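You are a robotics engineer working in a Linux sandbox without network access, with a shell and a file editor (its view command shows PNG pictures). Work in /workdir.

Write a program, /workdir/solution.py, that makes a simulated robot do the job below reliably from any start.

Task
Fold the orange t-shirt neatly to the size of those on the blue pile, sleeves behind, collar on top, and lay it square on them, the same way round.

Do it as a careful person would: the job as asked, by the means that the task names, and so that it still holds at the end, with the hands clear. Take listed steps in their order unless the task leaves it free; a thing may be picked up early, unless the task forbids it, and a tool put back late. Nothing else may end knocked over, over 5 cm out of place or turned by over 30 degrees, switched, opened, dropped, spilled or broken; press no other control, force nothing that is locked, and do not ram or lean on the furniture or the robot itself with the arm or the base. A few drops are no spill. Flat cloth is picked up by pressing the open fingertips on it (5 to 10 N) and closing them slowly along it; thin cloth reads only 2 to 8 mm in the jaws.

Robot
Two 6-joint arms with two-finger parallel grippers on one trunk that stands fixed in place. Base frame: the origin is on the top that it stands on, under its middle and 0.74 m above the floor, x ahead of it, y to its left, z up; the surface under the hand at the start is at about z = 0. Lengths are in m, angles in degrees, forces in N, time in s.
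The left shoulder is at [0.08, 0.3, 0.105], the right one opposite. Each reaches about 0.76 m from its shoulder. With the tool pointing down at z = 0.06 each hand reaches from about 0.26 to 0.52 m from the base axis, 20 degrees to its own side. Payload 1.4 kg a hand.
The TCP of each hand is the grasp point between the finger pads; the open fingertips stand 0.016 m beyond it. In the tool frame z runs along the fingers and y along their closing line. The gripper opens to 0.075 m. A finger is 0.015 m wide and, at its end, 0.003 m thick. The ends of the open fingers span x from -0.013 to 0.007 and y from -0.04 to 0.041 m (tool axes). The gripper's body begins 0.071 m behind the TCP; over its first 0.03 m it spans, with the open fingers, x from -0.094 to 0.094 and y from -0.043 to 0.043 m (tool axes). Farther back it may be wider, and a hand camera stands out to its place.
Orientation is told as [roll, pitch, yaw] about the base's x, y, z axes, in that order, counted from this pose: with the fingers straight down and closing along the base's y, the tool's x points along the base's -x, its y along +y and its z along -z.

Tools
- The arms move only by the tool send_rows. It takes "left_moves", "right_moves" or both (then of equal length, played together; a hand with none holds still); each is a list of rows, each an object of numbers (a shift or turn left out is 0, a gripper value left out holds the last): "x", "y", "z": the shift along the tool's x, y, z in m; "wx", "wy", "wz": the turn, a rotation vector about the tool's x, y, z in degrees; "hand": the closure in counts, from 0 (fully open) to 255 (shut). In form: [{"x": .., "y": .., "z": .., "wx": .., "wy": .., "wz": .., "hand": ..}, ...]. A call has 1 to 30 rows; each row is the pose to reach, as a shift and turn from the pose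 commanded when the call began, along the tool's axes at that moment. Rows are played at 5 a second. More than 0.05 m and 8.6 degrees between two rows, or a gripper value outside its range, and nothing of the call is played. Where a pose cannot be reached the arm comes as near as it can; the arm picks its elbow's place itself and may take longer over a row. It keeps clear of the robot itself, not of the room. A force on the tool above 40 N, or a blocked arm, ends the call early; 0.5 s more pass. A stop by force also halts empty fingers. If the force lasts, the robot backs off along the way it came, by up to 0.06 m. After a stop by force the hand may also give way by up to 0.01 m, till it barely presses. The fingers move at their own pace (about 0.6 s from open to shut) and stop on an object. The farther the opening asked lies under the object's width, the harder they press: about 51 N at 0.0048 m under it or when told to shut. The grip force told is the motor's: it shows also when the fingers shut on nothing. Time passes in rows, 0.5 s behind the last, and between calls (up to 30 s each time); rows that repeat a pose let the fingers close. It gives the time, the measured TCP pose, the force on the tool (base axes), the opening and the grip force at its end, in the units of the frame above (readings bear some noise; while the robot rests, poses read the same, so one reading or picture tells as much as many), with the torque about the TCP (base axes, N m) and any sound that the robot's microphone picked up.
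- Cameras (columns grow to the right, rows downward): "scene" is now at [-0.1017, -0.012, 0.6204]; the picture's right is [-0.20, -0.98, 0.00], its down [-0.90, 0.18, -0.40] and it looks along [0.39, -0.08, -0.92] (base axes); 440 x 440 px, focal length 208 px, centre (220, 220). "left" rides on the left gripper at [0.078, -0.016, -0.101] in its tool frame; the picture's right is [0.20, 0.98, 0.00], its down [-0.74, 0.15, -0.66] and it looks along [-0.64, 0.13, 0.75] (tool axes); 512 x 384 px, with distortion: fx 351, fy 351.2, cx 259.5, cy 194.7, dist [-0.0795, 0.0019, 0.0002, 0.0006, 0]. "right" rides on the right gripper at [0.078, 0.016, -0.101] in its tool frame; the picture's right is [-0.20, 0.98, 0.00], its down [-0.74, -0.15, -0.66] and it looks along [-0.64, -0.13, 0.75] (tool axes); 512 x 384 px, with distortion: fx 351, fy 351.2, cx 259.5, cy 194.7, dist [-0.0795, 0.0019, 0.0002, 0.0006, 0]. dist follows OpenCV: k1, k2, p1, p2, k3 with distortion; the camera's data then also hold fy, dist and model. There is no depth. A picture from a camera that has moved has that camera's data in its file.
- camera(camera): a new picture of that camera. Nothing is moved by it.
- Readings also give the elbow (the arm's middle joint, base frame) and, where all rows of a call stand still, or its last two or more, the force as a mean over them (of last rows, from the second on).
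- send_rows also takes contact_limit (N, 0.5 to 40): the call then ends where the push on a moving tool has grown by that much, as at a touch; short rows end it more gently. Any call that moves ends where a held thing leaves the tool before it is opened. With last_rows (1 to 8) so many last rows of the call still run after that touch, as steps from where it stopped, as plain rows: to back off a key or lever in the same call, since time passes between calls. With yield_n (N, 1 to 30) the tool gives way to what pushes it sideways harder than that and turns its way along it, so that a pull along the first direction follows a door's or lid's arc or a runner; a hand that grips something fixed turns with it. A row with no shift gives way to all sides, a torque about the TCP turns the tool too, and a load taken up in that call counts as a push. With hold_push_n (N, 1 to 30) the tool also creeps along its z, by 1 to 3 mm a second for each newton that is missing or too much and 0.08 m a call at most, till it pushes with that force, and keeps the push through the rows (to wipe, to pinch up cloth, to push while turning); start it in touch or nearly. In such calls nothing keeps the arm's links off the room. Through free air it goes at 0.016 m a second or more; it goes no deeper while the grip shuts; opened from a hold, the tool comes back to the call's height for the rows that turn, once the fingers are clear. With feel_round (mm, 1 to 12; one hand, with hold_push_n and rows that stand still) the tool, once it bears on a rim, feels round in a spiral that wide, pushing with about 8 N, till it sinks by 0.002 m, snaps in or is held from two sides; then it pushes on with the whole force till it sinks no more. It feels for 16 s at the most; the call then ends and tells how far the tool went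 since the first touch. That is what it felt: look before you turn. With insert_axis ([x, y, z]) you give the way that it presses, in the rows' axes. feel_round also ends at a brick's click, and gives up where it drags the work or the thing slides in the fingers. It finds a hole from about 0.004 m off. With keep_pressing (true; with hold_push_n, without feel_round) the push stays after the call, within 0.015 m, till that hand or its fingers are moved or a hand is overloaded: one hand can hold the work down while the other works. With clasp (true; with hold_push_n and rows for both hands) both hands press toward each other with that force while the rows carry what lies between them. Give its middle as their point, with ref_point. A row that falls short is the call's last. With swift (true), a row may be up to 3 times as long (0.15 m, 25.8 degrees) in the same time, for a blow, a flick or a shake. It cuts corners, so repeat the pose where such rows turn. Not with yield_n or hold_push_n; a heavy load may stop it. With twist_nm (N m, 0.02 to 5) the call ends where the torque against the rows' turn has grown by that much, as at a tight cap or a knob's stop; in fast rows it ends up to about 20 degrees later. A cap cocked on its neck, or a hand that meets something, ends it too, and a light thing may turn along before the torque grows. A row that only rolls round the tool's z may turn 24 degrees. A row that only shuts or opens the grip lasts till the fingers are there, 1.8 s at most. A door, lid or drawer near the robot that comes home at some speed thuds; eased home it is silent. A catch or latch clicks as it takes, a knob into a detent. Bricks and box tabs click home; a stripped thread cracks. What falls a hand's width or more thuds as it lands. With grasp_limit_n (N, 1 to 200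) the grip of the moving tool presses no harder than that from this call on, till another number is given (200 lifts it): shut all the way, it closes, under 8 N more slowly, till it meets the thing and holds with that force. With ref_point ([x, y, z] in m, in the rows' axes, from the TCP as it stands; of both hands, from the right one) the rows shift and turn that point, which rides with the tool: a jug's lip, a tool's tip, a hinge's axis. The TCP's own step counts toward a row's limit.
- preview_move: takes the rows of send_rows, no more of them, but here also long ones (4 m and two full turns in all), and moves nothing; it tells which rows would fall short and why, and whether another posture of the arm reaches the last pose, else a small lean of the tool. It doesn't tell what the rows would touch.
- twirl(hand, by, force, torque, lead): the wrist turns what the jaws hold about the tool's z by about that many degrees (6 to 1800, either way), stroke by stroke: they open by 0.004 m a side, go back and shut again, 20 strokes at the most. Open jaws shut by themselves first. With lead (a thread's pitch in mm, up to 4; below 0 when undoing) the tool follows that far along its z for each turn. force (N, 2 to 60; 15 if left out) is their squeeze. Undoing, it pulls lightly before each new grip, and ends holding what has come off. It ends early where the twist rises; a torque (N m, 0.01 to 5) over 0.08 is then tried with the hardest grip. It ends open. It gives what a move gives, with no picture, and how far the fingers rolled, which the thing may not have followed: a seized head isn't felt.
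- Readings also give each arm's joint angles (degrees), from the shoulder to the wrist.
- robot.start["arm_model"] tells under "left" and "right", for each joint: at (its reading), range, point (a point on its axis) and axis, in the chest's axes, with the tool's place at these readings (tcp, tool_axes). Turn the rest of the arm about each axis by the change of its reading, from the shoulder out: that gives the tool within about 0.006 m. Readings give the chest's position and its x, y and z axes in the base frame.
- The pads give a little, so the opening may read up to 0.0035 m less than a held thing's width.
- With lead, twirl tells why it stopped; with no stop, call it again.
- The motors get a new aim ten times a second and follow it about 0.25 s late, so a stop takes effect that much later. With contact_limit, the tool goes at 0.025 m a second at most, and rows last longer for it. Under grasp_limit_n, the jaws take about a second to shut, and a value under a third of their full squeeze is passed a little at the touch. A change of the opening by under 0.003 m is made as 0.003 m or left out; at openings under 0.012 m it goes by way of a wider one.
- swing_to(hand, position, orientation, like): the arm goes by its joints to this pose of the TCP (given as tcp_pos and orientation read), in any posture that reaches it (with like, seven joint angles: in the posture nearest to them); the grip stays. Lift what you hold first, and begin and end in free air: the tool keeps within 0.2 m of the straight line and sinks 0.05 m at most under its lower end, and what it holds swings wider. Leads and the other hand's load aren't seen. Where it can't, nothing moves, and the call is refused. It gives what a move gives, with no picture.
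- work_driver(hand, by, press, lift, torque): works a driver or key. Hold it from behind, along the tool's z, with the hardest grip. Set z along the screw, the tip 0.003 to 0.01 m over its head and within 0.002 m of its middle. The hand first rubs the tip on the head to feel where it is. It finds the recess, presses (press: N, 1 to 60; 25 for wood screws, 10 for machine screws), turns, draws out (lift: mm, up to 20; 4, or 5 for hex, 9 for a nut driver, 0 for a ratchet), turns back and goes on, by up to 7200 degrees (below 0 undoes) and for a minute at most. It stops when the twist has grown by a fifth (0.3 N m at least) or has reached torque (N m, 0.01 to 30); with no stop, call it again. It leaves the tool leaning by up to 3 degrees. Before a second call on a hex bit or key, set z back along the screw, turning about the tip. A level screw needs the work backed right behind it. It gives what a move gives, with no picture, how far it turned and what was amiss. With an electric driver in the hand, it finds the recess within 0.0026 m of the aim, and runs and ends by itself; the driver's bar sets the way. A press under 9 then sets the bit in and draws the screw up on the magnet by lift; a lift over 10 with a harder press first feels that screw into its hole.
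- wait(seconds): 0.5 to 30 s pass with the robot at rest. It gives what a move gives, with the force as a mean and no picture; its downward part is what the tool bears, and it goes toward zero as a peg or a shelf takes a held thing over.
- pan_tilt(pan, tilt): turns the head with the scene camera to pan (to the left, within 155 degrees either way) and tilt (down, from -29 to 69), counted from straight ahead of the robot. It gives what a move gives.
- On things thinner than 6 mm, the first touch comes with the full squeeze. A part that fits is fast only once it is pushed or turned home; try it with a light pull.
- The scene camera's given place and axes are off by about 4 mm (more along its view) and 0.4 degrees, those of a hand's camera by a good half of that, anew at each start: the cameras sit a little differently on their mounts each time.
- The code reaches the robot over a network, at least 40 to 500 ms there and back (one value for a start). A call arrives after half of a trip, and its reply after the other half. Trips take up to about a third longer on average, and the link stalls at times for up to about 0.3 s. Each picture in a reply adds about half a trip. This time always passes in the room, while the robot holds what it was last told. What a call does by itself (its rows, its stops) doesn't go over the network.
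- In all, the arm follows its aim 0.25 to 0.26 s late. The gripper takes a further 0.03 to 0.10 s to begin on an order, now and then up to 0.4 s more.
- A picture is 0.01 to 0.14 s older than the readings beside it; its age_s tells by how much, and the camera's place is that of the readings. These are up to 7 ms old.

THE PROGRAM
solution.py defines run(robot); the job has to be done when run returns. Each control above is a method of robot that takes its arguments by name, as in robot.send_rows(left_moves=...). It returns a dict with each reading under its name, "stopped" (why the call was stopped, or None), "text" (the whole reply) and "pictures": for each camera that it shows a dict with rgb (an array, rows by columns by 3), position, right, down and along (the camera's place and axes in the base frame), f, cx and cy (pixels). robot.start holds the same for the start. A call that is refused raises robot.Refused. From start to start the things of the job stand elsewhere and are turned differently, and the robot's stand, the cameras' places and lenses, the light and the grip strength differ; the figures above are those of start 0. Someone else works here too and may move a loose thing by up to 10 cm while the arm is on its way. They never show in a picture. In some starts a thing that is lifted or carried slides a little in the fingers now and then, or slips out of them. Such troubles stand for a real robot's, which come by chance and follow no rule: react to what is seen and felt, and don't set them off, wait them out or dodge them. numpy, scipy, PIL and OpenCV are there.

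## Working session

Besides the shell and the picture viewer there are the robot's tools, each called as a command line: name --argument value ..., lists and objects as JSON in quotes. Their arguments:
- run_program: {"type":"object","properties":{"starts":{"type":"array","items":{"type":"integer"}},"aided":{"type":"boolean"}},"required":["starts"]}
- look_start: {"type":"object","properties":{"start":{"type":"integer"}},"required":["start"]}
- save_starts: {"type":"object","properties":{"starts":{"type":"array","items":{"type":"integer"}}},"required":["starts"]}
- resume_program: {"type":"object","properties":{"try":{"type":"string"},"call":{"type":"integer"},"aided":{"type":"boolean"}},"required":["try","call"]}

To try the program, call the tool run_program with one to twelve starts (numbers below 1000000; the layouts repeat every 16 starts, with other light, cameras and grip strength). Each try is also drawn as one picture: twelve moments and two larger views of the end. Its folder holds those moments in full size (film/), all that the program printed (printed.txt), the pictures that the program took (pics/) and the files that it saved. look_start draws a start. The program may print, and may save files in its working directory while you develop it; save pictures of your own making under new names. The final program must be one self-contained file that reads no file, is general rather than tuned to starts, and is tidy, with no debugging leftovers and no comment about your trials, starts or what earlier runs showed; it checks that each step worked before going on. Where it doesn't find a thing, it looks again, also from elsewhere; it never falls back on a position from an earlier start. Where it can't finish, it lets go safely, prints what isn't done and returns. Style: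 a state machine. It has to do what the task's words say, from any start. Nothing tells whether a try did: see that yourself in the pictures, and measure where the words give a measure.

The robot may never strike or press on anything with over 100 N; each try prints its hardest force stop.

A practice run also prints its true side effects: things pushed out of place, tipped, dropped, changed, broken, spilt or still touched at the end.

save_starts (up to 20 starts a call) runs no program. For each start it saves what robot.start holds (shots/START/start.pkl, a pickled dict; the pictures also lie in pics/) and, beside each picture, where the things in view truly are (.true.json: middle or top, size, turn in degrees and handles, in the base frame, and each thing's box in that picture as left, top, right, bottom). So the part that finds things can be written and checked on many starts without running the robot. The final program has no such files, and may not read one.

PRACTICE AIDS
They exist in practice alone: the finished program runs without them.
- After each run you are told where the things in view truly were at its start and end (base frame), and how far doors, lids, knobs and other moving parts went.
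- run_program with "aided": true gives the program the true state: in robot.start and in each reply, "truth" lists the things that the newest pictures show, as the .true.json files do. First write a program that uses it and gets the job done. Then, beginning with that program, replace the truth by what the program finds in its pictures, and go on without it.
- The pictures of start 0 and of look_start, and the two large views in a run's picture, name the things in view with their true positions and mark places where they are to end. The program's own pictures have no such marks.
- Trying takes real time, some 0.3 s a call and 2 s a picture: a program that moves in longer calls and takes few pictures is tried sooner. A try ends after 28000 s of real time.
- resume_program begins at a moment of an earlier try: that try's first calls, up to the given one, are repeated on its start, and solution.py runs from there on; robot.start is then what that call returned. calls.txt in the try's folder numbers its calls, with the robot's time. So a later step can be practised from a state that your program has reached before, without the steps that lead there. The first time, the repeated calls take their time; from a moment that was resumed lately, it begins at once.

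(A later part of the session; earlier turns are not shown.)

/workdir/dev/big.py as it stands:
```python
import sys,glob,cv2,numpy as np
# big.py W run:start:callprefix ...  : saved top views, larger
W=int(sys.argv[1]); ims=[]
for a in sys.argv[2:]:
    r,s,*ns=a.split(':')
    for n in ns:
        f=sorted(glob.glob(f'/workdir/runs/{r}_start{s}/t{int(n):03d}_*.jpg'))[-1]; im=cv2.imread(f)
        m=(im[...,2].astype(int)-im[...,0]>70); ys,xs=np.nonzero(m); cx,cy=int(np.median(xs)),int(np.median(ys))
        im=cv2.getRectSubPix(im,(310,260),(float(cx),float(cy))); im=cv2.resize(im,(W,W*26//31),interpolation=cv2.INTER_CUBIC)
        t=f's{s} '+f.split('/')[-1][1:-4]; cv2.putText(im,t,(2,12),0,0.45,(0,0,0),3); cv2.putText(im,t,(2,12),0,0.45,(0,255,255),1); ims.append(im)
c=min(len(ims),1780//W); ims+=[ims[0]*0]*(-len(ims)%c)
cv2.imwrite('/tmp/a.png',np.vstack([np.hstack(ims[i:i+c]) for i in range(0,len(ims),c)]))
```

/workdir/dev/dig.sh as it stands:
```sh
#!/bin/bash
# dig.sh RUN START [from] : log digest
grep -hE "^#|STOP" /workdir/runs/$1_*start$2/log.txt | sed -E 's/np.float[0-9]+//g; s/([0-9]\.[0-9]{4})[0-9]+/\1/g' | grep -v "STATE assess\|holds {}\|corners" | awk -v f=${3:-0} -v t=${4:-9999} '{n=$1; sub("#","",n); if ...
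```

```bash
cd /workdir; python3 dev/big.py 290 096:75:39:56:74:110:126:141:157:172 096:65:42:57:74:120:134:147:162:176 096:64:176:190; dev/dig.sh 096 75 39 175 | grep -E "FIT|holds|held" | cut -c1-170
```

```text
#39 t92 FIT 1.03 up 1 exp 0 [1.0, 1.0, 0.35, 0.0, 0.94, 0.38] hem 0.73
#39 t92 holds {(1, 0): 8.9, (2, 3): 7.9, (3, 0): 9.4, (2, 1): 6.7} doubts {0: 0.0, 1: 0.0, 2: 0.0, 3: 3.1, 4: 0.0, 5: 0.0}
#45 t102 held {'left': 0.0023, 'right': 0.002}
#56 t122 FIT 0.87 up 0 exp 1 [1.0, 0.18, 0.47, 1.0, 1.0, 0.0] hem 1.00
#56 t122 holds {(2, 3): 5.2, (3, 2): 6.2, (3, 0): 7.7} doubts {0: 0.0, 2: 0.0, 3: 0.0, 4: 0.0}
#62 t133 held {'left': 0.0023, 'right': 0.0}
#65 t141 held {'right': 0.0023}
#74 t159 FIT 0.62 up 1 exp 1 [1.0, 0.55, 0.24, 0.0, 0.94, 0.0] hem 0.16
#84 t173 FIT 0.62 up 1 exp 1 [1.0, 0.55, 0.24, 0.0, 1.0, 0.0] hem 0.14
#90 t184 held {'left': 0.003, 'right': 0.001}
  91 send_rows t186.2 w853 L [0.4004, 0.0747, 0.2119] F[0.4, -0.2, 0.3] w0.0030 g55 R [0.4762, -0.079, 0.2306] F[4.0, 2.3, 4.9] w0.0000 g42 n=8 STOP stopped in row 4 (rig
#91 t186 TROUBLE a move ended early: stopped in row 4 (right hand): the held thing left the tool; the commanded pose is now the measured one
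#97 t194 FIT 0.64 up 0 exp 0 [0.0, 0.0, 1.0, 1.0, 0.0, 0.0] hem 1.00
#103 t204 held {'left': 0.0043, 'right': 0.003}
#110 t221 FIT 0.95 up 1 exp 0 [1.0, 1.0, 1.0, 0.24, 0.24, 0.06] hem 0.35
#110 t221 holds {(5, 4): 6.9, (2, 3): 8.3} doubts {0: 0.0, 1: 0.0, 2: 1.2, 3: 1.2, 4: 0.0, 5: 0.7}
#116 t231 held {'left': 0.0023, 'right': 0.0026}
#126 t249 FIT 0.72 up 1 exp 1 [0.0, 0.0, 0.59, 1.0, 0.65, 0.31] hem 1.00
#126 t249 holds {(3, 2): 5.7} doubts {2: 0.0, 3: 0.0, 5: 0.0}
#132 t260 held {'left': 0.0017, 'right': 0.0026}
#141 t277 FIT 0.90 up 1 exp 1 [0.91, 1.0, 0.53, 0.06, 0.12, 1.0] hem 0.14
#141 t277 holds {(5, 4): 7.1, (2, 3): 15.2} doubts {0: 0.0, 1: 0.0, 2: 2.9, 3: 2.9, 4: 0.0, 5: 0.0}
#147 t287 held {'left': 0.0023, 'right': 0.003}
#157 t305 FIT 0.87 up 0 exp 1 [0.0, 0.0, 1.0, 0.29, 0.53, 0.62] hem 0.89
#157 t305 holds {(5, 4): 11.2, (2, 3): 5.6} doubts {2: 0.0, 3: 0.0, 4: 0.0, 5: 0.0}
#163 t315 held {'left': 0.002, 'right': 0.003}
#172 t334 FIT 0.80 up 1 exp 1 [0.18, 1.0, 0.41, 0.0, 0.0, 1.0] hem 0.00
```

View /tmp/a.png

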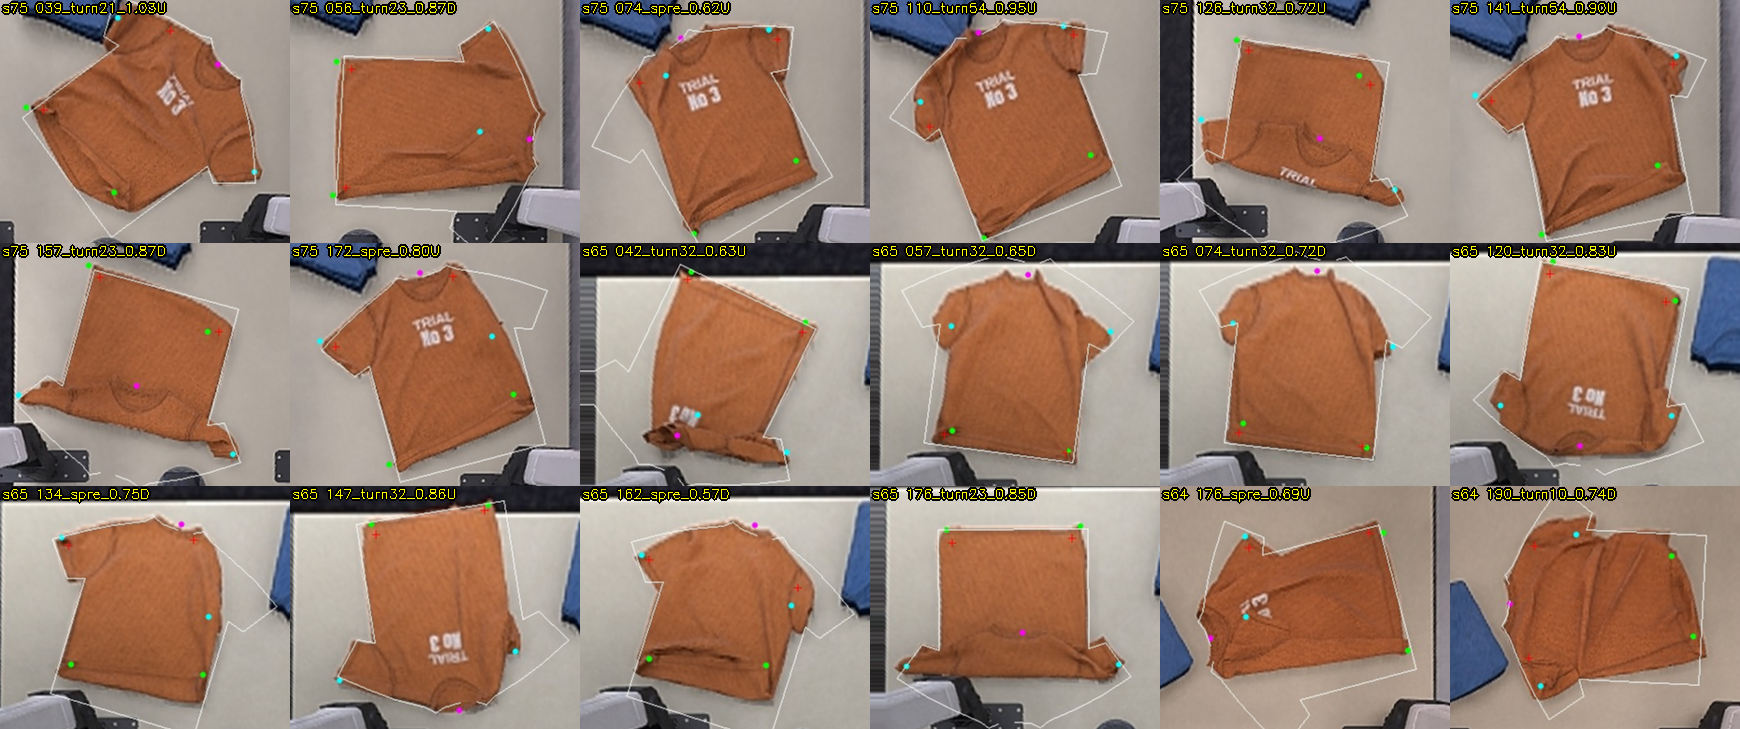

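```bash
cd /workdir; wc -l src/*; cat src/f_job.py
```

```text
  378 src/a_arm.py
  125 src/b_see.py
  213 src/c_things.py
  284 src/d_moves.py
  220 src/e_plan.py
  155 src/e_tocarry.py
  373 src/f_job.py
 1748 total


# ---------------------------------------------------------------- the job

HEAD_POSES = ((0, 55), (30, 55), (-30, 55), (0, 38))
CORNER_BITE = 0.028
HEAP_AREA = 0.042
FLAT_SCORE, FOLD_SCORE = 0.97, 0.8          # metres of outline that fit: on a flat shirt, and enough for the first fold
STRIP_SIZE = (0.39, 0.46), (0.165, 0.212)   # lengths and widths that are good enough
PACKET_SIZE = (0.205, 0.252), (0.165, 0.213)
EDGE_MISS = (0.021, 0.024)                  # from the pile's edges: near enough at once, and after another carry
MOST_LAYS, MOST_SLIDES, MOST_CARRIES, MOST_ADJUSTMENTS, MOST_TROUBLES = 32, 3, 3, 3, 16


class Take:
    """A way to take the shirt up: the state that does it, the grips, and where the shirt is then laid."""

    def __init__(self, state, grips, lay, patch, hold=None, trusts=None):
        self.state, self.grips, self.lay, self.patch, self.hold, self.trusts = state, grips, lay, patch, hold, trusts
        self.spots = [grip.spot for grip in grips.values()]

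    def feasible(self, hands):
        line = self.spots[0] - self.spots[-1]
        turn = self.lay.slant - heading(-left_of(line)) if line.any() else 0.0
        try:
            choose_frames(hands, self.grips, self.lay.ends(np.linalg.norm(line)), turn)
        except Trouble:
            return False
        return True

    def repeats(self, missed):
        return any(len(old) == len(self.spots) and np.abs(np.subtract(old, self.spots)).max() < 0.02 for old in missed)


def kind_of(hold):
    return "top" if hold in TOP_HOLDS else "hem" if hold in HEM_HOLDS else hold


class Job:
    """The state machine: each state is a method that does one step and returns the next state."""

    def __init__(self, robot):
        self.robot, self.table = robot, Table()
        self.hands = Hands(robot, self.table)
        self.head = self.planner = self.picture = self.shirt = self.take = self.packet = self.way = None
        self.floor = 0.0                    # the height of what the shirt lies on
        self.down = None                    # the way from collar to hem, where the last step tells it
        self.missed = []                    # spots at which the cloth, as it lies now, could not be pinched
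        self.ends = []                      # where the hands last let go, and how surely each held a corner
        self.holds_used, self.troubled = [], []
        self.lays = self.slides = self.carries = 0
        self.resume = self.assess

    # ---- looking

    def look(self):
        """A top view of the shirt with the hands out of the way; the head turns till shirt and pile are both seen."""
        park(self.hands)
        for head in HEAD_POSES:
            if head != self.head:
                self.robot.pan_tilt(pan=head[0], tilt=head[1])
                self.head = head
            self.take_picture()
            cloth = MAP_XY[orange_patch(top_view(self.picture, self.table.pile_top))]
            if self.table.pile is not None and len(cloth) * CELL ** 2 > 0.005:
                if self.planner is None or np.linalg.norm(self.table.pile.centre - self.planner.pile.centre) > 0.02:
                    self.planner, pile = Planner(self.hands), self.table.pile
                    self.robot.note("pile", pile.centre.round(3), np.degrees(heading(pile.axis)).round(), pile.length, pile.width, self.table.far, self.table.edge, self.table.room)  # DBG
                self.floor = self.table.floor(cloth.mean(0))
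                return top_view(self.picture, self.floor + CLOTH_TOP)
        raise Trouble("the shirt or the pile is not to be seen")

    def take_picture(self):
        self.picture, table = self.hands.picture("scene"), self.table
        if table.pile is None:
            measure_table(table, self.picture)
            table.pile = find_pile(self.picture, table.pile_top)
        else:
            table.pile = track_pile(self.picture, table.pile, table.pile_top)

    def goal(self):
        """The packet's place on the pile; its axis points away from the collar."""
        return self.packet.moved(self.table.pile.centre, -self.table.pile.axis)

    # ---- getting the shirt flat

    def assess(self):
        """Chooses the best thing to do with the shirt as it lies, of those that the arms can do."""
        view = self.look()
        self.shirt = Shirt(view, self.table, self.down)
        if self.shirt.score < 0.55 and self.down is not None:
            self.shirt, self.down = Shirt(view, self.table), None
        shirt = self.shirt  # DBG
        self.robot.note("FIT %.2f up %d exp %d" % (shirt.score, shirt.face_up, self.down is not None), [float(round(shirt.shows(uv, 0.05), 2)) for uv in HANDLES], "hem %.2f" % shirt.shows([0, SHIRT_LENGTH], 0.15, 0.022))  # DBG
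        self.lays, self.slides, self.carries = self.lays + 1, 0, 0
        if self.lays > MOST_LAYS:
            return self.give_up
        handles, doubts = self.open_handles()
        for self.take in itertools.chain(self.takes_to_fold(handles, doubts), self.takes_to_turn(handles, doubts), self.takes_to_spread()):
            if not self.take.repeats(self.missed) and self.take.feasible(self.hands):
                save_top(self.robot, view, "%s%s_%.2f%s" % (self.take.state.__name__[:4], "" if self.take.hold is None else "%d%d" % self.take.hold, shirt.score, "U" if shirt.face_up else "D"), self.take.spots, [shirt.point(SHIRT_OUTLINE)] if shirt.score > 0.55 else [])  # DBG
                return self.take.state
        self.missed = []
        raise Trouble("no hand can get at the shirt")

    def open_handles(self):
        """Grips for the shoulders, hem corners and sleeves, and how much it tells against each that it doesn't lie open."""
        shirt, corners, handles, doubts = self.shirt, corners_of(self.shirt.patch), {}, {}
        hem_open = shirt.shows([0, SHIRT_LENGTH], 0.15, within=0.022)
        for k, uv in enumerate(HANDLES):
            if not corners or shirt.score < (0.55 if self.down is not None else 0.6 if k in HEMS else 0.66):
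                continue
            if k in SHOULDERS:
                spots = shirt.point(uv + np.outer(np.arange(0, 0.05, 0.005), [0, 1]))
                covered = (sample(shirt.depth, spots) > 0.012) & (self.table.inside(spots) > 0.01)
                grip = Grip(spots[covered.argmax()], shirt.down)
                doubt = 6 * (0.8 - shirt.shows(uv, 0.045)) if covered.any() else BARRED
            else:
                grips = [Grip(tip + CORNER_BITE * inward, inward) for tip, inward, _ in corners]
                astray = [np.linalg.norm(grip.spot - shirt.point(uv)) for grip in grips]
                grip = grips[np.argmin(astray)]
                doubt = max(100 * (min(astray) - 0.04), 8 * (0.5 - hem_open)) if k in HEMS else 100 * (min(astray) - 0.06)
            if doubt <= np.clip(15 * (shirt.score - 0.68), 0, 3.5):
                handles[k], doubts[k] = grip, max(doubt, 0)
        return handles, doubts

    def takes_to_fold(self, handles, doubts):
        shirt, planner = self.shirt, self.planner
        (shoulder, sleeve), hem = np.array([FOLD_HOLD[0], SLEEVE_HOLD]) * [planner.first_side, 1], HEMS[planner.first_side > 0]
        leniency = 0.02 * self.lays
        self.robot.note("fold? hem", doubts.get(hem), "shoulder %.2f sleeve %.2f" % (shirt.shows(shoulder, 0.06), shirt.shows(sleeve, 0.08, within=0.025)))  # DBG
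        if (shirt.face_up and shirt.score > FOLD_SCORE and doubts.get(hem, BARRED) <= leniency
                and min(shirt.shows(shoulder, 0.06), shirt.shows(sleeve, 0.08, within=0.025)) > 0.75 - leniency):
            grips = planner.by_hand([Grip(shirt.point(shoulder), shirt.across, opening=0.04, slack=15, border=False), handles[hem]])
            if planner.pair_cost(*(grip.spot for grip in grips)) < 3 + 5 * leniency:
                yield Take(self.fold_first_side, dict(zip(SIDES, grips)), planner.fold_lay, shirt.patch)

    def takes_to_turn(self, handles, doubts):
        """Two of the handles, those first that lead to the first fold soonest and haven't just been tried."""
        costs = {}
        for hold, to_go in self.planner.to_go.items():
            if set(hold) <= set(handles):
                costs[hold] = to_go + self.planner.pair_cost(*(handles[k].spot for k in hold)) + sum(doubts[k] for k in hold)
                costs[hold] += 14 * max(0, FLAT_SCORE - self.shirt.score) * (hold in SIDE_HOLDS)
                costs[hold] += 0.8 * self.holds_used[-8:].count(hold) + 3 * (kind_of(hold) in map(kind_of, self.holds_used[-1:]))
        self.robot.note("holds", {k: float(c.round(1)) for k, c in costs.items() if c < BARRED}, "doubts", {k: round(float(c), 1) for k, c in doubts.items()})  # DBG
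        for hold in sorted(costs, key=costs.get):
            if costs[hold] < BARRED:
                yield Take(self.turn_over, {side: handles[k] for side, k in zip(SIDES, hold)}, self.planner.best_lay[hold],
                           self.shirt.patch, hold=hold)

    def takes_to_spread(self):
        """Two points far apart that are likely corners of the shirt, or else one that a hand can get."""
        heaped = self.shirt.patch.sum() * CELL ** 2 < HEAP_AREA
        patch = orange_patch(top_view(self.picture, self.floor + HEAP_TOP)) if heaped else self.shirt.patch
        tips, inwards, sharpness = map(np.array, zip(*corners_of(patch)))
        bite, opening, rise = (0.035, 0.065, 0.002) if heaped else (CORNER_BITE, 0.048, 0.0)
        grips = [Grip(spot, inward, opening, floor=self.table.floor(spot) + rise) for spot, inward in zip(tips + bite * inwards, inwards)]
        hung = distance_to_segment(tips, self.ends[0][0], self.ends[-1][0] + 1e-6) if self.ends else np.ones(len(tips))
        trusts, fresh = 0.3 * sharpness + 0.7 * hung / hung.max(), np.ones(len(tips), bool)
        for end, trust in self.ends:
            held = np.linalg.norm(tips - end, axis=1) < 0.06
            trusts[held], fresh[held] = trust * (0.8 + 0.2 * sharpness[held]), False
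        merits = {}
        for i, j in itertools.permutations(range(len(grips)), 2):
            span = np.linalg.norm(grips[i].spot - grips[j].spot)
            if span > 0.12 and (fresh[i] or fresh[j]):
                merits[("left", i), ("right", j)] = (trusts[i] + trusts[j] + min(span, 0.45)
                                                     - 0.5 * self.planner.pair_cost(grips[i].spot, grips[j].spot))
        for side, k in itertools.product(SIDES, range(len(grips))):
            merits[(side, k),] = trusts[k] - 2 - 0.3 * sample(self.planner.pinching[side], grips[k].spot)
        for picks in sorted(merits, key=merits.get, reverse=True):
            yield Take(self.spread, {side: grips[k] for side, k in picks}, self.planner.usual_lay, None if heaped else patch,
                       trusts=[trusts[k] for _, k in picks])

    def pick_up(self):
        self.missed.append(self.take.spots)
        pinch(self.hands, self.take.grips, self.take.patch)
        self.ends, self.missed, self.down = [], [], None
        return Held(self.hands, tuple(self.take.grips))

    def spread(self):
        """Hangs the cloth up by two of its corners and lays it out."""
        held = self.pick_up()
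        held.hang(self.take.lay, 0.43, 0.04)
        wide, depth = held.span > 0.455, loose_depth(held.span)
        lay, held.span = self.planner.loose_lay(held.span)
        held.lay_down(lay, depth)
        let_go(self.hands, held.sides)
        self.ends = [(lay.ends(held.span)[side], trust * (0.95 if wide else 0.55)) for side, trust in zip(held.sides, self.take.trusts)]
        self.holds_used.append(None)
        return self.assess

    def turn_over(self):
        """Hangs the shirt up by two of its handles and lays it down flat."""
        lay, points = self.take.lay, HANDLES[list(self.take.hold)]
        held = self.pick_up()
        self.holds_used.append(self.take.hold)
        held.hang(lay, hanging_depth(points), 0.015)
        held.lay_down(lay, hanging_depth(points))
        let_go(self.hands, SIDES)
        self.ends, self.down = [(end, 0.6) for end in lay.ends(held.span).values()], lay.way(points, [0, 1])
        return self.assess

    # ---- folding

    def fold_first_side(self):
        """Hangs the shirt up by the first fold's line and lays it face down, that side on its back."""
        lay, hold = self.take.lay, self.planner.fold_hold
        held = self.pick_up()
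        self.holds_used = []
        held.hang(lay, hanging_depth(hold), 0.008)
        held.lay_down(lay, hanging_depth(hold))
        self.down, hem_hand = lay.way(hold, [0, 1]), other(self.planner.collar_hand)
        fold_over(self.hands, lay.way(hold, [-self.planner.first_side, 0]), {hem_hand: HEM_HOLD[0] - STRIP_WIDTH / 2 - 0.004})
        let_go(self.hands, SIDES)
        return self.fold_second_side

    def fold_second_side(self):
        """Takes the far sleeve and hem corner and turns that side over."""
        view, planner = self.look(), self.planner
        shirt, mirror = Shirt(view, self.table, self.down, face_up=False), [planner.first_side, 1]
        u, v = (shirt.own(outline_of(shirt.patch)) * mirror).T
        on_edge, ends = (u > 0.04) & (v > 0.06) & (v < 0.39), np.array([0.05, 0.41])
        edge = np.polyval(np.polyfit(v[on_edge], u[on_edge], 1), ends) if on_edge.sum() > 50 else 0 * ends
        line = shirt.point(np.c_[edge - edge.mean() / 2 - 0.75 * STRIP_WIDTH, ends] * mirror)
        sleeve, hem = np.argmax(-u - (v > 0.22)), np.argmax(v - u)
        spots = shirt.point(np.array([[u[sleeve] + 0.028, v[sleeve]], [u[hem] + 0.02, v[hem] - 0.014]]) * mirror)
        self.robot.note("FOLD1 fit %.2f" % shirt.score, "edge", edge.round(3), "sleeve %.3f %.3f hem %.3f %.3f" % (u[sleeve], v[sleeve], u[hem], v[hem]))  # DBG
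        save_top(self.robot, view, "second_%.2f" % shirt.score, spots, [shirt.point(SHIRT_OUTLINE), line])  # DBG
        if shirt.score < 0.72 or (np.abs(edge - STRIP_WIDTH / 2 - 0.004) > [0.019, 0.03]).any() or not -0.18 < u[hem] < -0.13 or v[hem] < 0.39:
            return self.assess
        self.down, inward = shirt.down, planner.first_side * shirt.across
        grips = {side: Grip(spot, inward, opening=0.04, slack=45) for side, spot in zip(SIDES, planner.by_hand(spots))}
        reach = {side: abs((grip.spot - line[0]) @ left_of(unit(line[1] - line[0]))) for side, grip in grips.items()}
        choose_frames(self.hands, grips, {side: grip.spot + 2 * reach[side] * inward for side, grip in grips.items()})
        pinch(self.hands, grips, shirt.patch)
        fold_over(self.hands, inward, reach)
        let_go(self.hands, SIDES)
        return self.fold_across

    def fold_across(self):
        """Takes the strip's shoulders and carries them back to its hem, which brings the collar on top."""
        view = self.look()
        strip = Folded(self.picture, [0.008], -self.down)
        self.robot.note("STRIP", strip.centre.round(3), np.degrees(heading(strip.axis)).round(), "%.3f x %.3f fill %.2f over %.3f" % (strip.length, strip.width, strip.fill, strip.overhang))  # DBG
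        save_top(self.robot, view, "strip", [], [strip.corners()[[0, 1, 2, 3, 0]]])  # DBG
        if not strip.neat(*STRIP_SIZE):
            return self.assess
        self.down = -strip.axis
        grips, advance, goals, rolls, frames = choose_crossing(self.hands, self.planner, strip)
        seen = sight_goals(self.hands, trial_paths(goals, frames, self.down), strip.patch)
        pinch(self.hands, grips, strip.patch)
        shifts = [seen[side] - goals[side] for side in SIDES]
        ways = (cross_paths(grips, advance + nearer, {side: seen[side] + nearer - less * np.mean(shifts, 0) for side in SIDES}, rolls, frames)
                for less in (0, 0.5, 1) for nearer in np.outer((0, 0.02, 0.04), strip.axis))
        self.hands.follow(self.hands.first_open(ways), step=0.035)
        let_go(self.hands, SIDES, gap=0.035)
        return self.smooth

    def smooth(self):
        """Strokes the upper half toward the collar, which may have curled back."""
        view = self.look()
        packet = Folded(self.picture, PACKET_LEVELS, -self.down)
        self.robot.note("CROSSED %.3f x %.3f fill %.2f over %.3f" % (packet.length, packet.width, packet.fill, packet.overhang))  # DBG
        save_top(self.robot, view, "crossed", [], [packet.corners()[[0, 1, 2, 3, 0]]])  # DBG
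        if packet.length > PACKET_SIZE[0][0]:
            return self.inspect
        start, end = (packet.point(packet.length / 2 - way, 0) for way in (0.125, 0.255))
        side = min(SIDES, key=lambda side: sample(self.planner.reach[side], np.array([start, end])).sum())
        grip = Grip(start, left_of(packet.axis), opening=0.055, slack=10, border=False)
        choose_frames(self.hands, {side: grip}, {side: end})
        stroke(self.hands, side, grip, end, 0.0, 0.008)
        return self.inspect

    # ---- laying it on the pile

    def inspect(self):
        """Measures the packet where it lies: the job is done, or it has to be moved, or folded anew."""
        view = self.look()
        self.packet = packet = Folded(self.picture, self.floor + PACKET_LEVELS, -self.down)
        self.down, pile = -packet.axis, self.table.pile
        miss = np.abs(pile.own(packet.corners()) - pile.own(pile.corners()[[2, 3, 0, 1]])).max()
        self.robot.note("PACKET %.3f x %.3f fill %.2f over %.3f" % (packet.length, packet.width, packet.fill, packet.overhang), "print", print_shows(view, orange_patch(view)), "miss %.3f" % miss, "off", self.goal().own(packet.centre).round(3), "turn %.0f" % np.degrees(nearest_turn(heading(packet.axis) - heading(-pile.axis), 0)))  # DBG
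        save_top(self.robot, top_view(self.picture, self.floor + 0.014), "packet", [], [packet.corners()[[0, 1, 2, 3, 0]], pile.corners()[[0, 1, 2, 3, 0]]])  # DBG
        if packet.neat(*PACKET_SIZE) and print_shows(view, orange_patch(view)):
            if miss < EDGE_MISS[self.carries > 1]:
                return self.finish
            if self.carries < MOST_CARRIES:
                self.way = choose_carry(self.hands, self.planner, packet, self.goal(), not self.floor and self.slides < MOST_SLIDES)
                return self.carry if isinstance(self.way, Carry) else self.slide
        self.down = None
        return self.assess

    def slide(self):
        """Slides the packet over the table to where both hands can take it up well."""
        slide, self.slides = self.way, self.slides + 1
        stroke(self.hands, slide.side, slide.grip, slide.place.centre, slide.turn, -0.008)
        self.down = -slide.place.axis
        return self.inspect

    def carry(self):
        """Carries the packet onto the pile, and sets it right there, as the scene camera sees it, before it lets go."""
        carry = self.way
        pinch(self.hands, carry.grips, self.packet.patch, PACKET_LEVELS)
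        self.carries, self.down = self.carries + 1, -carry.goal.axis
        carry.bring()
        for _ in range(MOST_ADJUSTMENTS):
            seen = seen_on_pile(self.hands.picture("scene"), carry.goal, self.table.pile_top)
            self.robot.note("SEEN", carry.goal.own(seen.centre).round(3), "%.0f" % np.degrees(nearest_turn(heading(seen.axis) - heading(carry.goal.axis), 0))); true_pose(self.robot)  # DBG
            if np.abs(seen.corners() - carry.goal.corners()).max() < 0.012 or not carry.adjust(seen):
                break
        let_go(self.hands, SIDES, gap=0.035)
        return self.inspect

    # ---- endings and troubles

    def finish(self):
        print("The shirt is folded and lies square on the pile.")

    def after_trouble(self, state):
        """The state to go to when this one has failed; the later steps are tried again if the cloth still allows it."""
        self.troubled.append((state, self.lays))
        if state == self.give_up:
            return None
        if state != self.recover:
            again = {self.fold_second_side: state, self.fold_across: state, self.smooth: state, self.slide: self.inspect,
                     self.carry: self.inspect, self.inspect: self.inspect}
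            self.resume = again.get(state, self.assess) if self.troubled.count(self.troubled[-1]) < 3 else self.assess
        return self.recover if len(self.troubled) < MOST_TROUBLES else self.give_up

    def recover(self):
        self.put_down()
        return self.resume

    def give_up(self):
        print("Not done: the shirt does not lie neatly folded on the pile.")
        self.put_down()
        park(self.hands)

    def put_down(self):
        """Lays down what the hands hold and opens them."""
        hands = self.hands
        holding = tuple(side for side in SIDES if hands.holds(side))
        height = max((hands.tip(side)[2] for side in holding), default=0)
        try:
            if height > 0.2:
                park(hands, [side for side in SIDES if side not in holding])
                held = Held(hands, holding)
                lay, held.span = self.planner.loose_lay(held.span)
                held.lay_down(lay, np.clip(height - HANG_CLEAR, 0.3, 0.42))
            elif holding:
                spots = {side: hands.tip(side)[:2] for side in holding}
                hands.follow({side: [(at(spot, self.table.floor(spot) + 0.025), None, None)] for side, spot in spots.items()})
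        finally:
            hands.follow({side: [(hands.tip(side) + [0, 0, 0.003], None, FULL_OPENING)] * 3 for side in SIDES})


def run(robot):
    robot = Spy(robot)  # DBG
    job = Job(robot)
    state = job.assess
    while state is not None:
        robot.note("STATE", state.__name__)  # DBG
        if robot.clock > TIME_CAP and state == job.assess: print("CAP"); break  # DBG
        try:
            state = state()
        except (Trouble, robot.r.Refused) as trouble:
            robot.note("TROUBLE", trouble)  # DBG
            print(f"{state.__name__}: {trouble}")
            state = job.after_trouble(state)
        except Exception:  # DBG
            robot.note("EXC", traceback.format_exc()); print("EXC"); break  # DBG
```

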